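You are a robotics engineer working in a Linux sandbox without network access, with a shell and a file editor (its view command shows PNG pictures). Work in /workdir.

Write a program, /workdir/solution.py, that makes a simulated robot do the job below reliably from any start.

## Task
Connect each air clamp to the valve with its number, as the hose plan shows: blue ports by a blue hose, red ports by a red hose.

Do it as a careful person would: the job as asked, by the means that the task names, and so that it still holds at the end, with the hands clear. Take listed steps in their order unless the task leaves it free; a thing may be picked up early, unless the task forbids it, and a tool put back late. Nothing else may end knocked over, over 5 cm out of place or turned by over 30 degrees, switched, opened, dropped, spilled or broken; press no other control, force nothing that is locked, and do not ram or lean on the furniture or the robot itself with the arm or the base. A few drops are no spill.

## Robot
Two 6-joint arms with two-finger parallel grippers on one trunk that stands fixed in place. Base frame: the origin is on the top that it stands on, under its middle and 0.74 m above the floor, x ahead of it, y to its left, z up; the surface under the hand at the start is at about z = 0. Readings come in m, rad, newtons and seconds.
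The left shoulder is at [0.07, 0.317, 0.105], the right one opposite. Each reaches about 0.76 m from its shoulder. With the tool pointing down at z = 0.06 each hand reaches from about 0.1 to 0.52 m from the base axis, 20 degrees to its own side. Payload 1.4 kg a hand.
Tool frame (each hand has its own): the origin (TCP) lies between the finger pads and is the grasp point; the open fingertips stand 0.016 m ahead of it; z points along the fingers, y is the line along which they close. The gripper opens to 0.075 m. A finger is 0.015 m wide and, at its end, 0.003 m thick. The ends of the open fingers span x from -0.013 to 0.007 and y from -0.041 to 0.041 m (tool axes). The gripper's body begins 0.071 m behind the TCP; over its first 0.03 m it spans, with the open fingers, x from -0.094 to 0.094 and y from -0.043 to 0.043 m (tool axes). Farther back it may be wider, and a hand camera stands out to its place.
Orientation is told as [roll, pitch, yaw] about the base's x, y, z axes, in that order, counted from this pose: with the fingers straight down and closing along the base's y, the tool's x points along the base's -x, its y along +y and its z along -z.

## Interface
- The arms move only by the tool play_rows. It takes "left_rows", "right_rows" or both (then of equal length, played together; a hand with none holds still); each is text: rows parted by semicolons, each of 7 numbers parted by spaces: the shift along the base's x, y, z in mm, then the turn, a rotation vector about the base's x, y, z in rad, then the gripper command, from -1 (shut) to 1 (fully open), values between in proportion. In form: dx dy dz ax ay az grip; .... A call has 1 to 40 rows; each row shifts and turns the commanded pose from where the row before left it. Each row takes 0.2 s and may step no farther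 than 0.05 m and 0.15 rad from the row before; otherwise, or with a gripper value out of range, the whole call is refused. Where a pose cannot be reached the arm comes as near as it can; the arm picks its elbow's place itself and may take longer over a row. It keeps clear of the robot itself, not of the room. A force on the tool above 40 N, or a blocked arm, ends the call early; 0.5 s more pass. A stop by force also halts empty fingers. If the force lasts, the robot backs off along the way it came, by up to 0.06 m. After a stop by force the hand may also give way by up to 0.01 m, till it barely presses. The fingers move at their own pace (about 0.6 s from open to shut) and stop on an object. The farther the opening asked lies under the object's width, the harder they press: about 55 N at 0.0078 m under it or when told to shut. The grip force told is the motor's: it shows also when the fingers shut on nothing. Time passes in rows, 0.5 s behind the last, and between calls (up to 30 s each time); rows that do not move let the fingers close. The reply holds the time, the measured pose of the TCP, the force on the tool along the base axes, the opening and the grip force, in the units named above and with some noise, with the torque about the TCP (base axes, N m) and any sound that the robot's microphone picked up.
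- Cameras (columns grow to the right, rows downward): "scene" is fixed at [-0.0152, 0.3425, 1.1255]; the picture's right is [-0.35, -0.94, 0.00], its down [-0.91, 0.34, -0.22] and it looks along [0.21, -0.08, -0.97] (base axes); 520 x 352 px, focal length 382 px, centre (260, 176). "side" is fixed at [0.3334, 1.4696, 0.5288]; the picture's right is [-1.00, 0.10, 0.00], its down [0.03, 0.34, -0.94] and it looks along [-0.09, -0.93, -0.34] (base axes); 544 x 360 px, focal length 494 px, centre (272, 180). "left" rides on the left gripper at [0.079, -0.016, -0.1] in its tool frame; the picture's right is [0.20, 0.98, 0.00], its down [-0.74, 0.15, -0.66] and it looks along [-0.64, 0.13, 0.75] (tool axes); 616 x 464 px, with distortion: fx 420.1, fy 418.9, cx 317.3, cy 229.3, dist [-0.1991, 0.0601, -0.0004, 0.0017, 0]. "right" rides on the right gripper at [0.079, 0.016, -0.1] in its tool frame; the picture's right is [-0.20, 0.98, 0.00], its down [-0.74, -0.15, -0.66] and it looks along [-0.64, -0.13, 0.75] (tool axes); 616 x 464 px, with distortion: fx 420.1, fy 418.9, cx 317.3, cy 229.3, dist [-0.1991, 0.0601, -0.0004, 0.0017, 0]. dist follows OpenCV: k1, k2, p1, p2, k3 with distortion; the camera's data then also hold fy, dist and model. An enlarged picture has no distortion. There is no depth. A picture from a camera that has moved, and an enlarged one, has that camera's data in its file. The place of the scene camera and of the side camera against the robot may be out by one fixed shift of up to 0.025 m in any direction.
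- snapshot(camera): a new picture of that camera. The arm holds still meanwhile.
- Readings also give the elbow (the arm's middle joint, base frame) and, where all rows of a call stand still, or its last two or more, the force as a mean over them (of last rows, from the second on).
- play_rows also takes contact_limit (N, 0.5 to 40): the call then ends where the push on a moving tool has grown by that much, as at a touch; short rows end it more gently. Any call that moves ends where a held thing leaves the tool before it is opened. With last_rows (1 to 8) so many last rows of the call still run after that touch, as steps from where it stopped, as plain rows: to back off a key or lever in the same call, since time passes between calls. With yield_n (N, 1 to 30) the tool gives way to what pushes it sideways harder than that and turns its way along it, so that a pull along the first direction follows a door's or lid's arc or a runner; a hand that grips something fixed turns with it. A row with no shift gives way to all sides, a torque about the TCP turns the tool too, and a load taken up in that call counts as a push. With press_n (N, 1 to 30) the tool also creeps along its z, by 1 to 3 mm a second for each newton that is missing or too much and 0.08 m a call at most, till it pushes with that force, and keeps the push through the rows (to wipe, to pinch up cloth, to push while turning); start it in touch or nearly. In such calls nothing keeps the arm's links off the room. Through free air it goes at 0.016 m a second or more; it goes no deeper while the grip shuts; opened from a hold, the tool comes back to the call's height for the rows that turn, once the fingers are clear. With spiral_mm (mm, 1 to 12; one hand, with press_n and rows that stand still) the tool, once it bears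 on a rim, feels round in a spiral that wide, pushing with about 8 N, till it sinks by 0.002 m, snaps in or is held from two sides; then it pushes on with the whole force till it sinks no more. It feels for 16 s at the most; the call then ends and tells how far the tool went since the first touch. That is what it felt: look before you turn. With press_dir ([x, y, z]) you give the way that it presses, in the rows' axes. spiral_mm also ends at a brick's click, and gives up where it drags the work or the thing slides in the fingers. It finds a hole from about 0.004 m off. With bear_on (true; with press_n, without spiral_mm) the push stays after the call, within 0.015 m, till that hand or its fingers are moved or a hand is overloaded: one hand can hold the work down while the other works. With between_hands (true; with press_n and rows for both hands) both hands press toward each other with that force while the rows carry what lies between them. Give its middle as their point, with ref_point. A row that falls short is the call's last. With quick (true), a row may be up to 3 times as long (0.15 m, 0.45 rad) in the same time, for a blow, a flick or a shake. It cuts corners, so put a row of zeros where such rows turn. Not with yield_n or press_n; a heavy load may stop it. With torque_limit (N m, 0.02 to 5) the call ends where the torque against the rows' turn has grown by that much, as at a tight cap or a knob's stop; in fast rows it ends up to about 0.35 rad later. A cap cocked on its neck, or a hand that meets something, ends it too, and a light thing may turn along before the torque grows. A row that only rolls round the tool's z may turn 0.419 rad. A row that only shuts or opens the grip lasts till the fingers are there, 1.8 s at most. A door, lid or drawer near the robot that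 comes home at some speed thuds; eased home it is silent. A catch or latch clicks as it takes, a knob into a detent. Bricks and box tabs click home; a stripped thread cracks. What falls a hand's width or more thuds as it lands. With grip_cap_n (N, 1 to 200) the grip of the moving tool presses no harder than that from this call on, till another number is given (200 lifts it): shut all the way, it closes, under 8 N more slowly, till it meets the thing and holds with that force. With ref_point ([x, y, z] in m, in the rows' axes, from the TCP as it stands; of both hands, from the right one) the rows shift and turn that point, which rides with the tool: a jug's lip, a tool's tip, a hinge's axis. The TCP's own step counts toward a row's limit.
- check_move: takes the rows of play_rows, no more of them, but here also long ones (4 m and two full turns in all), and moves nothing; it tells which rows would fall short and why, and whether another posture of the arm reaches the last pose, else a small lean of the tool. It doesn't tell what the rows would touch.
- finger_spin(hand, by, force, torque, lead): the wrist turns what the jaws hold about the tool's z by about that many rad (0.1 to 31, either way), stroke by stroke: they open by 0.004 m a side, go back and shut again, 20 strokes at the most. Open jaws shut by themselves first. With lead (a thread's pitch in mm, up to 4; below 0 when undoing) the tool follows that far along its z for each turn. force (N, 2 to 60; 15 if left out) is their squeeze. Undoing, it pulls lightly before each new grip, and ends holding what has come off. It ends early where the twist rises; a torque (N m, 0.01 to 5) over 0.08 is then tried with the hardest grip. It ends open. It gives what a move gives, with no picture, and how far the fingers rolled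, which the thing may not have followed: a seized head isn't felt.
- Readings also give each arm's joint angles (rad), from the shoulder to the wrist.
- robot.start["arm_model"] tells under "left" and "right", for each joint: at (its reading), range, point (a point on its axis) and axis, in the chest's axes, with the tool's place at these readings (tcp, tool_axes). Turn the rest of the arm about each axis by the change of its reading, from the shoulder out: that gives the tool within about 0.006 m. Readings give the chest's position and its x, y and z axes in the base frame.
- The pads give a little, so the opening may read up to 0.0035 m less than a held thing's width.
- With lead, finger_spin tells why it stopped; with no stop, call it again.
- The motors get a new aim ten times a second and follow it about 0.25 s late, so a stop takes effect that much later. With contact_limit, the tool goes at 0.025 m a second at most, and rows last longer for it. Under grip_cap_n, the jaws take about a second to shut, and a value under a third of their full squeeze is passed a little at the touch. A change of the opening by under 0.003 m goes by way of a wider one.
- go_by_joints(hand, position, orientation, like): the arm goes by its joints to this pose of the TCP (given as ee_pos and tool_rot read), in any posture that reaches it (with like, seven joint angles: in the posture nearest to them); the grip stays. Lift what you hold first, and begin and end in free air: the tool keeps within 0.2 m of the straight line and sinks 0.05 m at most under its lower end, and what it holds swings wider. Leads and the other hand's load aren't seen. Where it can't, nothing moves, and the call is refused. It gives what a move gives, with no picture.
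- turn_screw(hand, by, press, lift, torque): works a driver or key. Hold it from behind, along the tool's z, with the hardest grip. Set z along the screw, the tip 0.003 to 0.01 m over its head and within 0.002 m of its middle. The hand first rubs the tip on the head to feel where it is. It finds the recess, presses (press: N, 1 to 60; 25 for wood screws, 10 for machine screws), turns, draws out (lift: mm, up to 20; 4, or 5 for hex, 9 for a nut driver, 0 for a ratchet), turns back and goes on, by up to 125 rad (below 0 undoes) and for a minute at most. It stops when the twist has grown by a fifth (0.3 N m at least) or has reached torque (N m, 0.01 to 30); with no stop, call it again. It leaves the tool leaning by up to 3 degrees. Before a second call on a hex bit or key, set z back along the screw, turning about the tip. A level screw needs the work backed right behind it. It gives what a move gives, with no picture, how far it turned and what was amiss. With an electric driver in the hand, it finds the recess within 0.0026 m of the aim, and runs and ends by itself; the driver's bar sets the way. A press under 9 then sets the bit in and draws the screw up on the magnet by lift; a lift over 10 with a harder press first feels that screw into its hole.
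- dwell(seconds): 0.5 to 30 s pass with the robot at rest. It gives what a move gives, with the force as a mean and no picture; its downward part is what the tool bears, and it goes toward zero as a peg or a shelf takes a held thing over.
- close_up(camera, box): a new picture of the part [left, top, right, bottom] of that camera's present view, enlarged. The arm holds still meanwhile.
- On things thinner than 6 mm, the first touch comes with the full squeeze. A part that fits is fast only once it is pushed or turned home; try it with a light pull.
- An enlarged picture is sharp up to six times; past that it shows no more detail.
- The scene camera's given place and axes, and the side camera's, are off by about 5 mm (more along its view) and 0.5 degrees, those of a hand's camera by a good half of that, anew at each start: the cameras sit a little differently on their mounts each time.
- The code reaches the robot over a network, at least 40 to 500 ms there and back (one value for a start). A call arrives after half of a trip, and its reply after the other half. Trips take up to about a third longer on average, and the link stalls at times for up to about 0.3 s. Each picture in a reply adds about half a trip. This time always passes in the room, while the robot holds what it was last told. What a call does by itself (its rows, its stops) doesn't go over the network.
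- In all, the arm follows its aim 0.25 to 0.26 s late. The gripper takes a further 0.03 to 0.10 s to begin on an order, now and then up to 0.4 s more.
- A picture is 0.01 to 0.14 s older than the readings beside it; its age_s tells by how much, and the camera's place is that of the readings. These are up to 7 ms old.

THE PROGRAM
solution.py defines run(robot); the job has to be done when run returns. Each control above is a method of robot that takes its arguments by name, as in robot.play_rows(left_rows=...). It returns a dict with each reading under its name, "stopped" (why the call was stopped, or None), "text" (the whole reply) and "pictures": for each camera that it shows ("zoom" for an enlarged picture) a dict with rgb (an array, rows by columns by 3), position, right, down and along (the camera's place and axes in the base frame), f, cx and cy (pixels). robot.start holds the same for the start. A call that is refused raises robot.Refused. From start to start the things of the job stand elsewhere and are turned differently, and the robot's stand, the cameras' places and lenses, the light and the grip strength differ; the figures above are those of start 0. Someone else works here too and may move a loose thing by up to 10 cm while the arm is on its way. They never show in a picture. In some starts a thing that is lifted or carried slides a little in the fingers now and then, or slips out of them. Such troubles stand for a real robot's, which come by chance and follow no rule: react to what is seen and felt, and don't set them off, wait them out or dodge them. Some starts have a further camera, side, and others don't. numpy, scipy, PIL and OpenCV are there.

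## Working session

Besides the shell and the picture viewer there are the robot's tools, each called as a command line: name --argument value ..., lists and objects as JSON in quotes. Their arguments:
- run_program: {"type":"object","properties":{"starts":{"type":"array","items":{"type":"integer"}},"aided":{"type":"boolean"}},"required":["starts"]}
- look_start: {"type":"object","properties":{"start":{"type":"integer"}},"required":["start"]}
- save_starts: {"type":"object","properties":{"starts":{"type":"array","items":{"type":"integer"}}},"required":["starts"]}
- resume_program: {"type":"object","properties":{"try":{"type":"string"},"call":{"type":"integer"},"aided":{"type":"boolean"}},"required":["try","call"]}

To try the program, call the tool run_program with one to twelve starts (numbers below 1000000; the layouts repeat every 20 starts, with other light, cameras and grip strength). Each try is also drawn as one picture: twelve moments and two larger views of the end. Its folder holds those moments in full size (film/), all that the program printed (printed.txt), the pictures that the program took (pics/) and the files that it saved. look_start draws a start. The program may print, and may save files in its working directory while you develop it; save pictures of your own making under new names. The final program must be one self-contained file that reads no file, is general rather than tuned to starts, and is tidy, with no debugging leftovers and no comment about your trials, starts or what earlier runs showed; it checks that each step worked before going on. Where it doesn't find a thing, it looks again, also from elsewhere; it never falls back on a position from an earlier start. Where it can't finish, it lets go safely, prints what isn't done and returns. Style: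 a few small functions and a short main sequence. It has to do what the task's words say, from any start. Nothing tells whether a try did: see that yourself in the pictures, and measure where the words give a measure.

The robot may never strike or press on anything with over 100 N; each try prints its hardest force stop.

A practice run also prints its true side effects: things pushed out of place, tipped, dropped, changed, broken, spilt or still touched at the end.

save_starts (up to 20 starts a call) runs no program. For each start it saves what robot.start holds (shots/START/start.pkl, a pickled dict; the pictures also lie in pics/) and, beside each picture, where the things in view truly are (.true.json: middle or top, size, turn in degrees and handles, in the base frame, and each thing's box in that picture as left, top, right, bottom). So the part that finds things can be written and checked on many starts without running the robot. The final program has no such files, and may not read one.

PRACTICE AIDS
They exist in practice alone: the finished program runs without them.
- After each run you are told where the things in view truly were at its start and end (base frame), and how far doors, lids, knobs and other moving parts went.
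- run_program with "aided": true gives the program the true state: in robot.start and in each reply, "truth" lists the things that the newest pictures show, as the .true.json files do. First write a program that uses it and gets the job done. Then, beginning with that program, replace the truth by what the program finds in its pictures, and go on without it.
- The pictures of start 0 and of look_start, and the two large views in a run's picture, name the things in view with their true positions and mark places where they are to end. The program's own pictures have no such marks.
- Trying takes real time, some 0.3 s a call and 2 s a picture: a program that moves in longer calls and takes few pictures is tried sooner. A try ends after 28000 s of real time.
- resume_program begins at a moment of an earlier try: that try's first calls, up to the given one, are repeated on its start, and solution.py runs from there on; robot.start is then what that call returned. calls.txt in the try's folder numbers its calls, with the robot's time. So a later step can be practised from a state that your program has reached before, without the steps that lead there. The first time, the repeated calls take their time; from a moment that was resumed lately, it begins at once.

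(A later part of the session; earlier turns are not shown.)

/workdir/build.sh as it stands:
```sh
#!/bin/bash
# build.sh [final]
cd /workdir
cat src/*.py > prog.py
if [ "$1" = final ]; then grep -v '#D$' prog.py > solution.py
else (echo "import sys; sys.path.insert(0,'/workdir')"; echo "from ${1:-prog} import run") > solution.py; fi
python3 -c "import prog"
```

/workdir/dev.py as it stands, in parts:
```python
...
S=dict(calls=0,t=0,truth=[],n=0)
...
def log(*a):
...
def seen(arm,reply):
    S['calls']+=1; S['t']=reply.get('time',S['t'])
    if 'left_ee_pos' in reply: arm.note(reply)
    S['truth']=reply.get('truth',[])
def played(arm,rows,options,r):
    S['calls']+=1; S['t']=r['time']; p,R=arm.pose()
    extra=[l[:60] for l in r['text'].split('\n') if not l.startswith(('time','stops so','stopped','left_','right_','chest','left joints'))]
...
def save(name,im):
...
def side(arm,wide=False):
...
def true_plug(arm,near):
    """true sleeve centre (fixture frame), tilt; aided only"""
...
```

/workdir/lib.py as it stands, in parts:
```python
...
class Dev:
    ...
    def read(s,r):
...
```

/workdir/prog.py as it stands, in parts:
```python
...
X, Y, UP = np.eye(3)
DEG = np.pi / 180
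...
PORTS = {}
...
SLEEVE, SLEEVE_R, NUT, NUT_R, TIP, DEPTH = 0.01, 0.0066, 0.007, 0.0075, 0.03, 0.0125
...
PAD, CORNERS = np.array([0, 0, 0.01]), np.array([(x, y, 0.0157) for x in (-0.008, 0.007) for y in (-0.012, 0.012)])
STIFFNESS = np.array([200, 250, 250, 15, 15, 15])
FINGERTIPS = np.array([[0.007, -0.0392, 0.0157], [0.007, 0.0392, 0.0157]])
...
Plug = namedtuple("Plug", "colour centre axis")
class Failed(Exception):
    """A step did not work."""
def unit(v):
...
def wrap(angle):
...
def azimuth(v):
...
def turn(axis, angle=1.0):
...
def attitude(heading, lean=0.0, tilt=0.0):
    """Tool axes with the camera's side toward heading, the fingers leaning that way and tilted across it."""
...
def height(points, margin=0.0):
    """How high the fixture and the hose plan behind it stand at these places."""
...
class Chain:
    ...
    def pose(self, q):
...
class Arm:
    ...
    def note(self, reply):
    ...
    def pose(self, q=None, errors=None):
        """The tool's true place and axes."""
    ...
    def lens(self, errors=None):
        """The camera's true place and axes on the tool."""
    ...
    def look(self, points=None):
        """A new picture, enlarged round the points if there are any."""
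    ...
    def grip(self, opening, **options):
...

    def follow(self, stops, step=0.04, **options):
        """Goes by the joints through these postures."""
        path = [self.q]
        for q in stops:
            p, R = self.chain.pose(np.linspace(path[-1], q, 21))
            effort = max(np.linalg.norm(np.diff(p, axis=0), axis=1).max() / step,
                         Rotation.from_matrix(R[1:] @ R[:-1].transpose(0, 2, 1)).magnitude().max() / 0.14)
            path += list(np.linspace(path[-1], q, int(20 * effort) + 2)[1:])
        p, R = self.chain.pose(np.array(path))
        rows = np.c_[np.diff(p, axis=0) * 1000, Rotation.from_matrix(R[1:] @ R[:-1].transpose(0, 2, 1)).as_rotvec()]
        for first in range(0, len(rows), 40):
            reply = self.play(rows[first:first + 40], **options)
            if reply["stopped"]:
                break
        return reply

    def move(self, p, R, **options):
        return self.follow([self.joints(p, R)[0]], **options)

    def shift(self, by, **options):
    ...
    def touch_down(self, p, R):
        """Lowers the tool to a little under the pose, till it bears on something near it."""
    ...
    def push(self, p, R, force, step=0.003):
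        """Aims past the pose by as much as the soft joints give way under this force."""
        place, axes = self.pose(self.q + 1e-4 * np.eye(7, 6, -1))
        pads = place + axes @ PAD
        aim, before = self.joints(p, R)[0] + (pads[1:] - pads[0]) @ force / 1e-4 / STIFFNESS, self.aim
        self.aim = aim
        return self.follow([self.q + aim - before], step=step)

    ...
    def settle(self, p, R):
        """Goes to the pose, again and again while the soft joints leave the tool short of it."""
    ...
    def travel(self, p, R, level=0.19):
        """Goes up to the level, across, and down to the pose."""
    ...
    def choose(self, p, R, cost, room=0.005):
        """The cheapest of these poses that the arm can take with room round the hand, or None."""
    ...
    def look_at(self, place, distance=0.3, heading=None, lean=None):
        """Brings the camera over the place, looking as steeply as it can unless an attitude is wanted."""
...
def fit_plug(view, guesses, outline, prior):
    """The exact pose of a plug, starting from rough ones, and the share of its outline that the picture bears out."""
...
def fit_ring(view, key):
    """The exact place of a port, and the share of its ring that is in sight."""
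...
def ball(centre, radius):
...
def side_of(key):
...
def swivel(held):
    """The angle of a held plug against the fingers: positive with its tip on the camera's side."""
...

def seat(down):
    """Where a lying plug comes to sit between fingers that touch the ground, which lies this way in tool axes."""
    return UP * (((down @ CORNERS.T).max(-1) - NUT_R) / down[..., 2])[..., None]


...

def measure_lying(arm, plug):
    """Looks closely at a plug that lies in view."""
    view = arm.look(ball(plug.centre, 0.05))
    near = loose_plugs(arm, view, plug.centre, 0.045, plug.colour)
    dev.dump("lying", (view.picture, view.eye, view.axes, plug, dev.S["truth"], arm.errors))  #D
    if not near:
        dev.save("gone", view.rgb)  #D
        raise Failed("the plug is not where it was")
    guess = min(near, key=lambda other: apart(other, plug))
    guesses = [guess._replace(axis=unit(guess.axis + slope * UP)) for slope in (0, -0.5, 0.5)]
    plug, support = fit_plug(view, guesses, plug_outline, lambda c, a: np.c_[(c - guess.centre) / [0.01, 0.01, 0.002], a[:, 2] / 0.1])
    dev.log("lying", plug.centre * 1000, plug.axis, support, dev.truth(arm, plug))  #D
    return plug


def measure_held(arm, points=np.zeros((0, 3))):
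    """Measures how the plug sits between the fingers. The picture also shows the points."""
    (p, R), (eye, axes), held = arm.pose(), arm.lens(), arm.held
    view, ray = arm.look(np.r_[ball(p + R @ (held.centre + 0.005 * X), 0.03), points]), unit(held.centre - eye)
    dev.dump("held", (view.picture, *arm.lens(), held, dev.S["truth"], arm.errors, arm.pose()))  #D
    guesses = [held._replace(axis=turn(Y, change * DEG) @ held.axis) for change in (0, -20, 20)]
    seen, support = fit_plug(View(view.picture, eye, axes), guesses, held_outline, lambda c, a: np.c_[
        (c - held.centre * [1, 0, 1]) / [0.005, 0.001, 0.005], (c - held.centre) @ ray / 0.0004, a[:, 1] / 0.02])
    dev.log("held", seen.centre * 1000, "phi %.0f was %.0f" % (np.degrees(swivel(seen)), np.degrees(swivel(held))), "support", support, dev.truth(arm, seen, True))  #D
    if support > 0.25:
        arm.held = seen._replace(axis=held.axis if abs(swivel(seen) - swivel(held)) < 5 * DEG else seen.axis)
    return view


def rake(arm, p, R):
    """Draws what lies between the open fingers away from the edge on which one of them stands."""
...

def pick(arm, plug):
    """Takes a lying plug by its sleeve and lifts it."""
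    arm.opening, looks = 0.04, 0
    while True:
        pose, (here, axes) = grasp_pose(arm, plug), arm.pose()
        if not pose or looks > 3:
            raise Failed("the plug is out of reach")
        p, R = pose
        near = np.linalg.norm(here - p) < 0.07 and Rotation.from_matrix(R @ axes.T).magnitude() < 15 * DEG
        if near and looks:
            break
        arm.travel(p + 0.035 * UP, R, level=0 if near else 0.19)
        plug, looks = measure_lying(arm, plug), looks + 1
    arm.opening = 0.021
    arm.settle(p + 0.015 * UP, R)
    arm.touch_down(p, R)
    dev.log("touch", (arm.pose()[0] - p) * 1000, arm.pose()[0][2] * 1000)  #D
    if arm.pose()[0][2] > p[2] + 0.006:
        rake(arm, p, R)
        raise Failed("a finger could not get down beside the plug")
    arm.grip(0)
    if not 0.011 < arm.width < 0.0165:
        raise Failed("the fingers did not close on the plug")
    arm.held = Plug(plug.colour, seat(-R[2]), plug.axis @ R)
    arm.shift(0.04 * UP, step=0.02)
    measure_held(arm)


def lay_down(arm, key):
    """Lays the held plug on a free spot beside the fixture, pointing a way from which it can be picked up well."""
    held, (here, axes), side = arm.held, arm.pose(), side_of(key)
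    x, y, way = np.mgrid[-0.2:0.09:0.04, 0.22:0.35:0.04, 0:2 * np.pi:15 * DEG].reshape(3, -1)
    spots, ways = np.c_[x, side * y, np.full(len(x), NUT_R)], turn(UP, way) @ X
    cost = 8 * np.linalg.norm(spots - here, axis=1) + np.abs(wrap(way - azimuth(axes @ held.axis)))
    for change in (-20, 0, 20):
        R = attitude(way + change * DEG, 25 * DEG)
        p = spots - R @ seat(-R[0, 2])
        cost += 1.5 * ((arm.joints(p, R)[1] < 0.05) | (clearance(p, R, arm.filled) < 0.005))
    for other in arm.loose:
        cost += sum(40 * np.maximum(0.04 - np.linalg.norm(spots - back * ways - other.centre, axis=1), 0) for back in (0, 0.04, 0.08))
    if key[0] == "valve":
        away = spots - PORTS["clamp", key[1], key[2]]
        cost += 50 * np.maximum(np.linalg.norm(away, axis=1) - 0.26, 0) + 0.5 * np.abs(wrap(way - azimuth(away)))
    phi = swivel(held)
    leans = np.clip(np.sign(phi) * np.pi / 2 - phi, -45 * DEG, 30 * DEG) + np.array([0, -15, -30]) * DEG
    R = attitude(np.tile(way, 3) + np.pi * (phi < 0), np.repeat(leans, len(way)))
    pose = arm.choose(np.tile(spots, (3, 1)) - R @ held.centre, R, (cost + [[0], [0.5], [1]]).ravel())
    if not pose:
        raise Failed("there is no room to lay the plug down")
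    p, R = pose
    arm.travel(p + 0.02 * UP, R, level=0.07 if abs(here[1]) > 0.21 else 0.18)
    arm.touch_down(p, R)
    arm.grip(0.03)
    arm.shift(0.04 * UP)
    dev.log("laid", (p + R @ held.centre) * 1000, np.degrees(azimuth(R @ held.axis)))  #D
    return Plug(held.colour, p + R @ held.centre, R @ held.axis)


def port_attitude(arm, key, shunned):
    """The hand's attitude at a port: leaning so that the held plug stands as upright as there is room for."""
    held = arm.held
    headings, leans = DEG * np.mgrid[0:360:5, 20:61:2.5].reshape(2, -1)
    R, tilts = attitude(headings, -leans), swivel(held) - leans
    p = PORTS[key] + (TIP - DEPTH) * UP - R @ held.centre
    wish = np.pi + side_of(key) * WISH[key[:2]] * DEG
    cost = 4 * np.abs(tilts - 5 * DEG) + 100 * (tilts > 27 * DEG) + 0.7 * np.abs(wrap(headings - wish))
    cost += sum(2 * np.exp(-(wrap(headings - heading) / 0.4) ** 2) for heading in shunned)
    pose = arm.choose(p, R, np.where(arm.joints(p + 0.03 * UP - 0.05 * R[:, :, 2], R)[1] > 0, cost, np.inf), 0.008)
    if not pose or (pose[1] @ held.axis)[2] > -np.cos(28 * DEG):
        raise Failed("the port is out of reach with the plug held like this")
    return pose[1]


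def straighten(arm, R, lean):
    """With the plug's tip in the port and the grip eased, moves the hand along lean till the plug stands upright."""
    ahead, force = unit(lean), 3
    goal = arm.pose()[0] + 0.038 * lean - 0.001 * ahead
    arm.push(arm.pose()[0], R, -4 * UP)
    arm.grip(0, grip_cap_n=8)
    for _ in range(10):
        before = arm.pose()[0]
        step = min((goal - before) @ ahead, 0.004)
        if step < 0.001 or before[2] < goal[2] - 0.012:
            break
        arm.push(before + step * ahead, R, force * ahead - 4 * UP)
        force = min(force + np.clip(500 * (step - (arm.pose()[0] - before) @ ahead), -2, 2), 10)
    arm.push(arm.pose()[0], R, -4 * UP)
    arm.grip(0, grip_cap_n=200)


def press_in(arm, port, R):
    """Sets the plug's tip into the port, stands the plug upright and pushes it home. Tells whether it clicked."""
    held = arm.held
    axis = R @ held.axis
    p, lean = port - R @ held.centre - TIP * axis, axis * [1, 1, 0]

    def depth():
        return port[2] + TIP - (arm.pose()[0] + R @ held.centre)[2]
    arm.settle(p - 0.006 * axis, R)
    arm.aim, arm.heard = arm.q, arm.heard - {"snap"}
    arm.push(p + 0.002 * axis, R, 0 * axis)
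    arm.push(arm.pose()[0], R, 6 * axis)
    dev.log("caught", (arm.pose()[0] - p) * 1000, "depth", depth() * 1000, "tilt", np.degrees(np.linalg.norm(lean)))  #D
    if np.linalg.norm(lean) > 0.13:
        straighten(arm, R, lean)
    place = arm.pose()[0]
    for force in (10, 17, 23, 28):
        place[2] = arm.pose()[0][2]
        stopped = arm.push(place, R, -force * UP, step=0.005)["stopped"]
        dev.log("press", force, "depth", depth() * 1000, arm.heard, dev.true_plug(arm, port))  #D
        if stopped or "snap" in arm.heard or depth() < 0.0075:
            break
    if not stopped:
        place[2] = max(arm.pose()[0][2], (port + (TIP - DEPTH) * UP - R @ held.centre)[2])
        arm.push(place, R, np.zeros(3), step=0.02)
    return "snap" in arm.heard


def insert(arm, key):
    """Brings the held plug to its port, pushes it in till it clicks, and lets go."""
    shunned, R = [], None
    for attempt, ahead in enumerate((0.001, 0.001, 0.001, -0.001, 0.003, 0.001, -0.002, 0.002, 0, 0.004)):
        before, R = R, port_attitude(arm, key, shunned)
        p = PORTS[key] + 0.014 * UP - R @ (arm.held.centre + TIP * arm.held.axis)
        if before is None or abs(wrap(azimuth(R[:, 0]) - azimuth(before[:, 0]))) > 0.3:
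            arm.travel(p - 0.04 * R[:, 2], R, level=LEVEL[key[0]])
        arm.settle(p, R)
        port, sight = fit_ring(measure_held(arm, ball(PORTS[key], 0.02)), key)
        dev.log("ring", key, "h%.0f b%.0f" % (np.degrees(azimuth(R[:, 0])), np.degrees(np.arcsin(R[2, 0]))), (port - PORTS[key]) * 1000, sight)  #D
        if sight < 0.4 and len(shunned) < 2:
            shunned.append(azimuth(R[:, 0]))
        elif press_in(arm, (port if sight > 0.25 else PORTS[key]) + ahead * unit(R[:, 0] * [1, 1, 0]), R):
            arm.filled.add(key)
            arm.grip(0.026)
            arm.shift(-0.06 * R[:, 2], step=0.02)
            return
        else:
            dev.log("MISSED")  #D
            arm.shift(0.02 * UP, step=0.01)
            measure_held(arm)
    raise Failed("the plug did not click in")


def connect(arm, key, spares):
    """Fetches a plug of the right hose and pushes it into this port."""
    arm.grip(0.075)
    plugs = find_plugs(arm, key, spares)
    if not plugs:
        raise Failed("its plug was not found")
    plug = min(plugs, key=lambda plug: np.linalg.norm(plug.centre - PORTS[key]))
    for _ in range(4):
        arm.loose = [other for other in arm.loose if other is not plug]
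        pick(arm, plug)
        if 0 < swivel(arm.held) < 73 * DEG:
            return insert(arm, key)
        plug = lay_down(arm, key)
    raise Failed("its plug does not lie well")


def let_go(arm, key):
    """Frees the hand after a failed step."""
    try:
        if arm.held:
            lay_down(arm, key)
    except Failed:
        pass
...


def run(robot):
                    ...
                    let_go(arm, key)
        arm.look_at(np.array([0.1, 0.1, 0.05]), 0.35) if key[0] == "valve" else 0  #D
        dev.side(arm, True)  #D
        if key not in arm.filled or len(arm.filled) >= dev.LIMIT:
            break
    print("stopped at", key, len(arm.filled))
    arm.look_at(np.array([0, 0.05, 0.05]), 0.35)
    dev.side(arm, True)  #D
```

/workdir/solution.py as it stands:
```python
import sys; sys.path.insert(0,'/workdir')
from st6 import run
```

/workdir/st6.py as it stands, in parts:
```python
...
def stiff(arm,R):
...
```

```bash
cd /workdir && cat > t15.py <<'E'
import pickle,numpy as np,prog
from prog import *
np.set_printoptions(suppress=True,precision=2,linewidth=200)
for s in (0,2,15):
    rec,err,ch=pickle.load(open('runs/031_start%d/stiff.pkl'%s,'rb'))
    print(s, 'pop' in open('runs/031_start%d/log.txt'%s).read())
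    q0=rec[0][2]
    for F,aim,q,f,m in rec[:8]:
        P,A=ch.pose(q+1e-4*np.eye(7,6,-1)); Jv=(P[1:]-P[0])/1e-4; Jw=Rotation.from_matrix(A[1:]@A[0].T).as_rotvec()/1e-4
        tau=-(Jv@f+Jw@m)
        print('F',F,'read',np.array(f),'tau',tau,'aim-q',(aim-q)*1000,'dq',(q-q0)*1000)
E
python3 t15.py; grep -A12 'heard: snap' runs/031_start2/log.txt | cut -c1-130
```

```text
0 True
F [0. 0. 0.] read [ 3.8  3.6 -8.6] tau [ 0.72 -2.15 -1.51  0.06  0.23 -0.13] aim-q [ 0.8  -1.99  2.11 -3.46  0.46 -1.85] dq [0. 0. 0. 0. 0. 0.]
F [-0. -0. -8.] read [3.  3.6 0.8] tau [ 0.73  0.46  1.31  0.8  -0.48 -0.02] aim-q [  2.55   6.78  11.6   51.5  -34.23  -2.86] dq [-1.75  0.58  1.34  3.36 -7.61  0.45]
F [ -0.  -0. -16.] read [4.6 4.3 9.7] tau [ 0.77  3.12  4.76  2.03 -1.18 -0.09] aim-q [ -4.19   2.5   20.37 105.61 -83.86  -4.77] dq [ 4.99 14.15  3.34  6.98  0.37  1.85]
F [-0. -0. -8.] read [ 6.4  6.9 -5.9] tau [ 1.46 -1.22  0.26  0.91 -0.35 -0.16] aim-q [  2.77   2.7   11.4   44.63 -31.57 -13.59] dq [ -1.98   4.55   1.32   7.68 -11.05  11.63]
F [0. 0. 0.] read [ 5.8  6.  -9.5] tau [ 1.19 -2.35 -1.24  0.35  0.09 -0.1 ] aim-q [ -0.02   9.86   2.64 -17.62   8.02 -15.91] dq [  0.82 -11.85  -0.54  14.16  -7.55  14.06]
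F [0. 0. 4.] read [ 1.4  2.1 -5.3] tau [ 0.46 -1.41 -1.28 -0.2   0.19 -0.02] aim-q [ -1.53   4.1    8.68 -62.08  22.99 -15.27] dq [  2.33 -10.75 -12.02  29.29  -1.66  13.84]
F [0. 0. 0.] read [0.6 1.6 0.2] tau [ 0.44  0.08  0.26  0.15 -0.23  0.01] aim-q [ -7.83  10.81  11.67 -32.82  -7.94 -15.84] dq [  8.63 -12.81  -9.56  29.36   8.4   13.99]
F [-3.68 -7.1  -6.  ] read [5.2 5.4 4.5] tau [ 1.07  1.6   3.2   1.62 -0.98 -0.05] aim-q [  0.18  17.15  17.87  59.01 -83.45 -12.72] dq [  9.49 -11.6   -2.99  31.69  -1.69  11.06]
2 True
F [0. 0. 0.] read [ 6.1  4.6 -8.7] tau [ 0.78 -2.09 -1.07  0.35  0.28 -0.18] aim-q [ 1.2   1.24 -0.1  -0.34  3.55  1.2 ] dq [0. 0. 0. 0. 0. 0.]
F [-0. -0. -8.] read [ 3.9  5.7 -1. ] tau [ 1.3  -0.02  0.91  0.76 -0.58 -0.07] aim-q [ -9.21   1.93  10.08  50.69 -49.06 -12.76] dq [10.41  8.03  0.66  5.72  9.25 13.37]
F [ -0.  -0. -16.] read [-0.9 -0.2 13.7] tau [ 0.01  3.81  4.4   1.33 -1.18  0.01] aim-q [ -8.6    3.46  18.66 100.04 -91.11  -7.13] dq [ 9.8  15.12  2.68 10.04  6.1   7.41]
F [-0. -0. -8.] read [4.2 2.3 1.2] tau [ 0.26  0.56  1.71  1.02 -0.27 -0.12] aim-q [ -1.32   3.17  10.93  48.02 -37.93  -4.94] dq [ 2.52  6.68 -0.42  5.4  -3.07  6.04]
F [0. 0. 0.] read [ 7.2  4.9 -9.7] tau [ 0.73 -2.3  -1.1   0.47  0.42 -0.21] aim-q [ -4.44   7.27   0.06 -12.53   0.06 -17.59] dq [ 5.64 -6.03 -0.16 12.19  3.48 18.79]
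F [0. 0. 4.] read [  4.7   3.1 -10.4] tau [ 0.51 -2.66 -2.15 -0.17  0.57 -0.15] aim-q [ -6.42   8.41  -6.07 -38.83  14.89 -15.85] dq [  7.62 -11.51   0.55  10.29  10.45  17.45]
F [0. 0. 0.] read [ 4.2  5.9 -7. ] tau [ 1.3  -1.67 -1.07  0.17 -0.03 -0.08] aim-q [-11.08  10.32  -1.27 -14.42 -10.34 -21.08] dq [12.28 -9.08  1.17 14.08 13.88 22.28]
F [-3.75 -7.07 -6.  ] read [5.6 4.1 3.2] tau [ 0.67  1.23  2.86  1.58 -0.58 -0.22] aim-q [ -3.63  16.9   11.6   62.41 -81.76 -19.3 ] dq [13.24 -8.63  0.73 27.68 -2.74 20.58]
15 True
F [0. 0. 0.] read [ 3.5  1.6 -8.2] tau [ 0.12 -2.14 -1.51  0.1   0.39 -0.11] aim-q [-0.07 -0.04  0.87 -2.19  1.74 -2.25] dq [0. 0. 0. 0. 0. 0.]
F [-0. -0. -8.] read [3.  1.5 1.4] tau [ 0.16  0.61  1.47  0.87 -0.27 -0.09] aim-q [  0.07   9.92   7.86  49.56 -26.24 -10.27] dq [-0.13 -0.59  3.65 -0.01 -8.78  7.9 ]
F [ -0.  -0. -16.] read [-1.  -0.5 14.5] tau [-0.02  4.29  4.56  1.24 -1.09 -0.05] aim-q [ -2.54  14.98  12.9   99.69 -69.08  -7.43] dq [ 2.48  3.7   9.23  1.6  -1.38  4.58]
F [-0. -0. -8.] read [ 3.5  1.8 -0.5] tau [ 0.18  0.14  1.07  0.86 -0.19 -0.12] aim-q [  0.23  13.     4.74  49.97 -26.17  -9.32] dq [-0.3  -3.77  6.63 -1.97 -9.02  7.13]
F [0. 0. 0.] read [  3.2   2.6 -10.2] tau [ 0.46 -2.76 -2.28 -0.16  0.38 -0.07] aim-q [ -0.03   6.37   0.4   -8.77  10.79 -15.47] dq [-0.03 -6.41  0.47  6.58 -9.04 13.22]
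F [0. 0. 4.] read [  4.    2.2 -12.2] tau [ 0.24 -3.31 -2.73 -0.18  0.65 -0.11] aim-q [  0.53   6.48   0.65 -41.61  27.22 -16.63] dq [ -0.6  -11.2   -5.11  13.36  -7.49  14.6 ]
F [0. 0. 0.] read [ 5.5  3.7 -5.1] tau [ 0.54 -1.23  0.07  0.79  0.06 -0.14] aim-q [ -1.89  11.71   6.84 -19.57   7.3  -17.39] dq [  1.82 -11.75  -5.97  17.38  -5.56  15.14]
F [-3.94 -6.96 -6.  ] read [4.9 6.5 0.9] tau [ 1.42  0.58  2.    1.34 -0.9  -0.05] aim-q [ -8.79  21.01  14.08  69.99 -80.73 -24.64] dq [ 17.19 -13.3    0.3   32.03  -2.19  22.04]
 113  173.6    . 5 p [  1.7 151.6  62.9] h239 b-54 F [-2.1, -2.8, 17.5] M [0.14, -0.08, -0.04] w14.0 g53   heard: snap
 114  173.6 press 17 depth 18.22 {'snap'} [ 21.2 169.2  52.8] tilt 3
 115  174.8    . 2 p [  3.7 152.4  69. ] h240 b-55 F [7.0, 5.2, -11.7] M [0.22, -0.19, 0.02] w14.0 g53   
 116  175.7    . 1 p [  3.7 152.3  69. ] h240 b-55 F [6.6, 4.5, -8.9] M [0.16, -0.13, 0.01] w14.0 g53   
 117  178.3    . 4 p [  3.  150.2  66.7] h240 b-55 F [4.2, 5.9, -1.1] M [0.2, -0.18, 0.03] w14.0 g53   
 118  180.8    . 4 p [  1.4 150.1  63.6] h240 b-54 F [-0.6, -1.2, 14.4] M [0.15, -0.06, -0.04] w14.0 g53   
 119  183.5    . 4 p [  3.2 151.1  66.7] h240 b-54 F [3.6, 2.7, 0.3] M [0.2, -0.15, 0.02] w14.0 g53   
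 120  186.1    . 4 p [  2.7 150.7  69.8] h240 b-55 F [7.8, 5.3, -9.6] M [0.16, -0.16, -0.01] w14.0 g53   
 121  188.2    . 2 p [  2.8 151.2  71.7] h240 b-55 F [3.3, 3.0, -9.9] M [0.06, -0.08, 0.02] w14.0 g53   
 122  190.4    . 2 p [  2.2 150.3  70.7] h240 b-55 F [5.2, 6.2, -7.6] M [0.09, -0.13, -0.02] w14.0 g53   
 123  193.3    . 6 p [  0.5 147.7  68.1] h240 b-54 F [5.4, 4.9, 3.2] M [0.18, -0.16, 0.04] w14.0 g53   
 124  196.4    . 6 p [  0.7 151.7  71.4] h241 b-55 F [5.6, 2.4, -7.9] M [0.12, -0.1, -0.02] w14.0 g53   
 125  199.4    . 5 p [  2.7 146.3  71.9] h240 b-54 F [3.6, 8.9, -7.6] M [0.15, 0.03, 0.07] w14.0 g53   
```

```bash
cd /workdir && cat > t16.py <<'E'
import pickle,glob,sys,numpy as np,prog
for run in sys.argv[1:]:
  last=None
  for f in sorted(glob.glob('runs/%s/dbg/*.pkl'%run)):
    d=pickle.load(open(f,'rb')); T=[x for x in d if isinstance(x,list) and x and isinstance(x[0],dict)]
    if not T: continue
    for t in T[0]:
        if 'plug' in t['name'] and np.linalg.norm(np.array(t['centre'][:2])-[0.365,0.41])<0.008 and t['centre'][2]<0.07:
            s=(list(t['centre']),t['tilt'])
            if s!=last: print(run,f[-14:],s); last=s
E
python3 t16.py 029_start8 028_start15; awk '$1>=51 && $1<=56' runs/029_start8/log.txt | cut -c1-170;  awk '$1>=44 && $1<=49' runs/028_start15/log.txt | cut -c1-170; grep -l pop runs/029_start8/* runs/028_start15/* 2>/dev/null
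```

```text
029_start8 0062_lying.pkl ([0.365, 0.41, 0.061], 1)
029_start8 /0070_held.pkl ([0.366, 0.409, 0.061], 3)
028_start15 0057_lying.pkl ([0.364, 0.41, 0.062], 2)
028_start15 /0071_held.pkl ([0.367, 0.41, 0.062], 4)
028_start15 0115_lying.pkl ([0.367, 0.41, 0.062], 5)
028_start15 /0127_held.pkl ([0.365, 0.408, 0.062], 4)
  51   79.8    . 4 p [ -0.4 154.   56.6] h240 b-55 F [-5.5, -8.6, 29.9] w14.0 g60   heard: snap
  52   79.8 press 23 depth 23.86 {'snap'} [ 10.3 157.5  52.1] tilt 5
  53   81.1    . 3 p [  3.9 153.4  71.4] h241 b-55 F [10.2, 8.1, -12.9] w14.1 g60   
  54   82.2    . 1 p [ -0.  153.   72.5] h241 b-55 F [-0.5, 0.0, -0.7] w26.0 g0   
  55   83.5    . 4 p [-25.6 109.7 106.2] h240 b-54 F [-0.9, 0.7, -0.8] w26.0 g0   
  44   81.1    . 4 p [ -3.8 148.4  57. ] h240 b-51 F [-2.1, -2.0, 21.6] w14.1 g60   heard: snap
  45   81.1 press 23 depth 22.60 {'snap'} (array([0.01, 0.16, 0.06]), 4)
  46   82.9    . 3 p [  0.8 149.2  72.5] h241 b-53 F [4.1, 4.1, -6.3] w14.1 g60   
  47   84.9    . 1 p [  0.5 149.7  73.1] h241 b-53 F [0.1, 1.1, 0.3] w25.9 g0   
  48   86.5    . 4 p [-27.1 103.5 107.8] h241 b-52 F [0.3, 1.3, -0.2] w25.9 g0   
```

```bash
cd /workdir && python3 - <<'E'
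s=open('src/a_core.py').read()
s=s.replace('''    def follow(self, stops, step=0.04, **options):
        """Goes by the joints through these postures."""
        path = [self.q]
''','''    def follow(self, stops, step=0.04, start=None, **options):
        """Goes by the joints through these postures."""
        path = [self.q if start is None else start]
''')
s=s.replace('''            if reply["stopped"]:
                break
        return reply

    def move''','''            if reply["stopped"]:
                break
        dev.followed(self, path, reply, start)  #D
        return reply

    def move''')
s=s.replace("return self.follow([self.q + aim - before], step=step)","return self.follow([aim], step, before)")
s=s.replace("STIFFNESS = np.array([200, 250, 250, 15, 15, 15])","STIFFNESS = np.array([200, 180, 180, 14, 15, 15])")
open('src/a_core.py','w').write(s)

s=open('src/d_steps.py').read()
a=s.index('def seat(down)'); b=s.index('def measure_lying')
s=s[:a]+'''def seat(R):
    """How a plug that lies on the ground comes to sit between fingers that touch the ground beside it."""
    down = -R[..., 2, :]
    axis = unit(np.cross(Y, down))
    return Plug(None, UP * (((down @ CORNERS.T).max(-1) - NUT_R) / down[..., 2])[..., None] + 0.003 * axis, axis)


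def grasp_pose(arm, plug):
    """A pose that takes the plug by its sleeve, as well in line with it and leaning as far toward its tip as the hand can."""
    skews, leans, tilts = DEG * np.mgrid[-65:66:5, -47.5:33:5, -30:31:10].reshape(3, -1)
    R = attitude(azimuth(plug.axis) + skews, leans, tilts)
    p = plug.centre - np.einsum("nij,nj->ni", R, seat(R).centre) + 0.008 * np.sin(skews)[:, None] ** 2 * R[:, :, 0] * [1, 1, 0]
    cost = np.abs(skews) + 4 * skews ** 2 + 3 * np.abs(tilts) - 0.5 * leans - 0.6 * (leans > 25 * DEG)
    return arm.choose(p, R, cost - 0.2 * R[:, :, 0] @ arm.pose()[1][:, 0])


'''+s[b:]
s=s.replace('''(p, R), (eye, axes), held = arm.pose(), arm.lens(), arm.held
    view, ray = arm.look(np.r_[ball(p + R @ (held.centre + 0.005 * X), 0.03), points]), unit(held.centre - eye)''','''(p, R), (eye, axes), held = arm.pose(), arm.lens(), arm.held
    view, across = arm.look(np.r_[ball(p + R @ (held.centre + 0.005 * X), 0.03), points]), np.cross(Y, held.axis)''')
s=s.replace("(c - held.centre) @ ray / 0.0004","(c - held.centre) @ across / 0.0005")
a=s.index('def pick(arm'); b=s.index('def port_attitude')
s=s[:a]+'''def take(arm, colour, R):
    """Shuts the fingers on the plug that lies between them, lifts it and sees how it sits."""
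    arm.grip(0)
    if not 0.011 < arm.width < 0.0165:
        raise Failed("the fingers did not close on the plug")
    arm.held = seat(R)._replace(colour=colour)
    arm.shift(0.04 * UP, step=0.02)
    measure_held(arm)


def pick(arm, plug):
    """Takes a lying plug by its sleeve and lifts it."""
    arm.opening, looks = 0.04, 0
    while True:
        pose, (here, axes) = grasp_pose(arm, plug), arm.pose()
        if not pose or looks > 3:
            raise Failed("the plug is out of reach")
        p, R = pose
        near = np.linalg.norm(here - p) < 0.07 and Rotation.from_matrix(R @ axes.T).magnitude() < 15 * DEG
        if near and looks:
            break
        arm.travel(p + 0.035 * UP, R, level=0 if near else 0.19)
        plug, looks = measure_lying(arm, plug), looks + 1
    skew = np.arcsin(abs(plug.axis @ R[:, 1]))
    arm.opening = min(2 * SLEEVE_R / np.cos(skew) + 0.015 * np.tan(skew) + 0.008, 0.075)
    arm.settle(p + 0.015 * UP, R)
    arm.touch_down(p, R)
    dev.log("touch", (arm.pose()[0] - p) * 1000, arm.pose()[0][2] * 1000, "skew %.0f lean %.0f tilt %.0f" % (np.degrees(skew), *np.degrees(np.arcsin(R[2, :2]))))  #D
    if arm.pose()[0][2] > p[2] + 0.006:
        rake(arm, p, R)
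        raise Failed("a finger could not get down beside the plug")
    take(arm, plug.colour, R)


def well_held(held):
    """Whether the plug sits so between the fingers that it can be pushed into a port."""
    offset = held.centre - seat(attitude(0.0, 30 * DEG)).centre
    return 45 * DEG < swivel(held) < 64 * DEG and abs(offset @ held.axis) < 0.005 and abs(offset @ np.cross(Y, held.axis)) < 0.003


def set_down(arm, key):
    """Lets the held plug down on a free spot of the table, between fingers that lean toward its tip. Gives the hand's pose there."""
    held, (here, axes) = arm.held, arm.pose()
    x, y, headings = np.mgrid[-0.2:0.15:0.02, 0.22:0.39:0.02, 0:2 * np.pi:10 * DEG].reshape(3, -1)
    spots, ways = np.c_[x, side_of(key) * y, np.full(len(x), NUT_R)], turn(UP, headings) @ X
    R = attitude(headings, min(32.5 * DEG, 135 * DEG - swivel(held)))
    cost = 12 * np.linalg.norm(spots - here, axis=1) + np.abs(wrap(headings - azimuth(axes @ held.axis)))
    cost += 100 * (height(spots + 0.02 * ways, 0.015) + height(spots - 0.02 * ways, 0.015))
    for other in arm.loose:
        cost += sum(60 * np.maximum(0.045 - np.linalg.norm(spots - back * ways - other.centre, axis=1), 0) for back in (0, 0.05, 0.1))
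    if key[0] == "valve":
        cost += 50 * np.maximum(np.linalg.norm(spots - PORTS["clamp", key[1], key[2]], axis=1) - 0.26, 0)
    pose = arm.choose(spots - R @ seat(R[0]).centre, R, cost)
    if not pose:
        raise Failed("there is no room to set the plug down")
    p, R = pose
    above = p + R @ (seat(R).centre - held.centre) + 0.012 * abs((R @ held.axis)[2]) * UP
    arm.travel(above + 0.02 * UP, R, level=0.07 if abs(here[1]) > 0.2 else 0.18)
    arm.touch_down(above, R)
    dev.log("set down", p * 1000, "h%.0f" % np.degrees(azimuth(R[:, 0])), (arm.pose()[0] - p) * 1000)  #D
    arm.grip(0.018)
    return p, R


def reseat(arm, key):
    """Takes a better hold of the plug."""
    colour = arm.held.colour
    p, R = set_down(arm, key)
    arm.touch_down(p, R)
    dev.log("reseat", (arm.pose()[0] - p) * 1000)  #D
    take(arm, colour, R)


'''+s[b:]
s=s.replace("cost = 4 * np.abs(tilts - 5 * DEG) + 100 * (tilts > 27 * DEG) + 0.7","cost = 4 * np.abs(tilts - 4 * DEG) + 100 * (tilts > 12 * DEG) + 0.7").replace("-np.cos(28 * DEG)","-np.cos(12.5 * DEG)")
a=s.index('def straighten'); b=s.index('def insert(')
s=s[:a]+'''def press_in(arm, port, R):
    """Sets the plug's tip into the port and pushes it home, rocking it if it binds. Tells whether it clicked."""
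    tip = arm.held.centre + TIP * arm.held.axis
    p, axis = port - R @ tip, R @ arm.held.axis
    arm.settle(p - 0.005 * axis, R)
    arm.aim, arm.heard = arm.q, arm.heard - {"snap"}
    off = lambda: (arm.pose()[0] - p) @ attitude(azimuth(R[:, 0])) * [1000, 1000, -1000]  #D
    dev.log("before", off())  #D
    arm.push(p + 0.002 * axis, R, 0 * axis)
    dev.log("near", off())  #D
    arm.push(arm.pose()[0], R, 5 * axis)
    dev.log("caught", off())  #D
    arm.push(arm.pose()[0], R, -9 * UP, step=0.005)
    dev.log("press 9", off(), dev.true_plug(arm, port))  #D
    place = arm.pose()[0] + R @ tip
    if place[2] < port[2] - 0.006:
        place[2] = port[2] - DEPTH
        for force, rock, sway in ((15, 0, 0), (19, 0, 0), (19, 4, 0), (19, 1, 3), (19, 1, -3), (19, -3, 0)):
            A = R @ turn(Y, -rock * DEG) @ turn(np.cross(Y, arm.held.axis), sway * DEG)
            stopped = arm.push(place - A @ tip, A, -force * UP, step=0.005)["stopped"]
            dev.log("press", force, rock, sway, off(), arm.heard, dev.true_plug(arm, port))  #D
            if stopped:
                return "snap" in arm.heard
            if "snap" in arm.heard or (arm.pose()[0] + R @ tip)[2] > port[2] - 0.009:
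                break
        arm.push(place - A @ tip, A, -4 * UP, step=0.02)
    return "snap" in arm.heard


def standing(arm, key):
    """How high the plug in this port stands over its seat, and the share of its outline that the picture bears out."""
    view = arm.look(ball(PORTS[key] + 0.015 * UP, 0.03))
    port = fit_ring(view, key)[0]
    home = port + (TIP - DEPTH) * UP
    guesses = [Plug(key[2], home + rise * UP, -UP) for rise in (0, 0.006)]
    plug, support = fit_plug(view, guesses, plug_outline, lambda c, a: np.c_[(c - home) / [0.001, 0.001, 0.01], a[:, :2] / 0.07])
    dev.log("standing", key, (plug.centre - home) * 1000, support, dev.true_plug(arm, port))  #D
    return plug.centre[2] - home[2], support


'''+s[b:]
s=s.replace('''            arm.shift(-0.06 * R[:, 2], step=0.02)
''','''            arm.shift(-0.06 * R[:, 2], step=0.02)
            standing(arm, key)
''')
s=s.replace("(0.001, 0.001, 0.001, -0.001, 0.003, 0.001, -0.002, 0.002, 0, 0.004)","(0.001, 0.001, 0, -0.001, 0.002, 0.001, -0.002, 0.003)")
s=s.replace('''            arm.shift(0.02 * UP, step=0.01)
''','''            arm.shift(0.025 * UP, step=0.01)
''')
open('src/d_steps.py','w').write(s)

s=open('src/z_main.py').read()
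a=s.index('    plug = min(plugs'); b=s.index('def let_go')
s=s[:a]+'''    plug = max(plugs, key=lambda plug: plug.centre[0])
    arm.loose = [other for other in arm.loose if other is not plug]
    pick(arm, plug)
    for _ in range(4):
        if well_held(arm.held):
            return insert(arm, key)
        reseat(arm, key)
    raise Failed("its plug does not sit well between the fingers")


'''+s[b:]
s=s.replace("lay_down(arm, key)","set_down(arm, key)")
s=s.replace('''        arm.look_at(np.array([0.1, 0.1, 0.05]), 0.35) if key[0] == "valve" else 0  #D
        dev.side(arm, True)  #D
''','''        if key[0] == "valve":  #D
            dev.save("top", arm.look_at(np.array([0.02, 0.05 * side_of(key), 0.05]), 0.4).rgb)  #D
            dev.side(arm, True)  #D
''')
s=s.replace('''    print("stopped at", key, len(arm.filled))
    arm.look_at(np.array([0, 0.05, 0.05]), 0.35)
''','''    print("stopped at", key, len(arm.filled))
    dev.save("top", arm.look_at(np.array([0, 0.0, 0.05]), 0.42).rgb)  #D
    dev.judge(arm, PORTS)  #D
''')
open('src/z_main.py','w').write(s)

s=open('dev.py').read()
s=s.replace("    if 'left_ee_pos' in reply: arm.note(reply)\n","    if 'left_ee_pos' in reply: arm.note(reply)\n    if 'heard' in reply['text']: log('HEARD',[l for l in reply['text'].split('\\n') if 'heard' in l])\n")
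s+='''
def followed(arm,path,reply,start):
    with open('moves.txt','a') as f: f.write(' '.join('%.5f'%v for v in (S['calls'],bool(reply['stopped']),start is not None,*path[0],*path[-2],*path[-1],*arm.q))+'\\n')
def judge(arm,PORTS):
    if not S.get('aided'): return
    T=[]
    for cam in ('scene','left'):
        T2=arm.robot.snapshot(camera=cam)['truth']
        if len(T2)>len(T): T=T2
    o=np.array([0.355,0.25,0]); hoses=[]
    for t in T:
        if t['name'].endswith('clamp hose'): hoses.append([t['name'][0]])
        elif 'plug' in t['name'] and hoses:
            c=np.array(t['centre']); k=min(PORTS,key=lambda k:np.linalg.norm(PORTS[k]+o-c)); d=np.linalg.norm((PORTS[k]+o-c)[:2])
            hoses[-1].append('%s%d%s:%.0f'%(k[0][0],k[1],k[2][0],c[2]*1000) if d<0.006 else '(%.0f,%.0f,%.0f)'%tuple((c-o)*1000))
    print(' | '.join(' '.join(h) for h in hoses))
'''
open('dev.py','w').write(s)
E
./build.sh; python3 - <<'E'
import sys; sys.path.insert(0,'/workdir')
from prog import *
R=attitude(0.3,30*DEG); s=seat(R); print(s, np.degrees(swivel(s)), R@s.axis)
R2=R@turn(Y,-4*DEG); print(np.degrees(np.arcsin(R2[2,0])))
print(attitude(0.3)[:,0], attitude(0.3)[:,1])
E
```

```text
Plug(colour=None, centre=array([0.  , 0.  , 0.01]), axis=array([ 0.87, -0.  ,  0.5 ])) 60.00000000000001 [ 0.96  0.3  -0.  ]
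25.999999999999996
[0.96 0.3  0.  ] [ 0.3  -0.96  0.  ]
```

```bash
cd /workdir && sed -i 's/turn(Y, -rock \* DEG)/turn(Y, rock * DEG)/' src/d_steps.py && ./build.sh && cat > sm.py <<'E'
import sys,glob,re
for run in sorted(glob.glob('/workdir/runs/%s*'%sys.argv[1])):
    try: L=[l for l in open(run+'/log.txt')]
    except: continue
    out=[];cur=None
    for l in L:
        w=l.split()
        if len(w)<3: continue
        if w[2]=='=====':
            k=re.findall(r"'(\w)\w+', (\d), '(\w)",l)[0]; k=''.join(k)
            if k!=cur: out.append(' '+k+'@'+w[0]+':'); cur=k
        elif not out: continue
        elif w[2]=='touch':
            sk=float(l.split('skew')[1].split()[0]); out[-1]+='p' if sk<20 else 'P'
        elif w[2]=='reseat': out[-1]+='r'
        elif w[2]=='MISSED': out[-1]+='m'
        elif w[2]=='press' and w[3]=='19' : out[-1]+='^'
        elif w[2]=='standing':
            z=float(re.findall(r'\[([^\]]*)\]',l)[0].split()[2]); out[-1]+='=' if z<2.5 else '=!%.0f'%z
        elif w[2]=='FAILED': out[-1]+='[%s]'%' '.join(l.split(')')[1].split()[-4:])
        if 'pop' in l: out[-1]+='<POP%s>'%w[0]
        if 'passed its limit' in l or 'blocked' in l: out[-1]+='<STOP%s>'%w[0]
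        if 'thud' in l: out[-1]+='<thud>'
    print(run.split('/')[-1],L[-1].split()[1]+'s',''.join(out))
E
```

```text
(no output)
```

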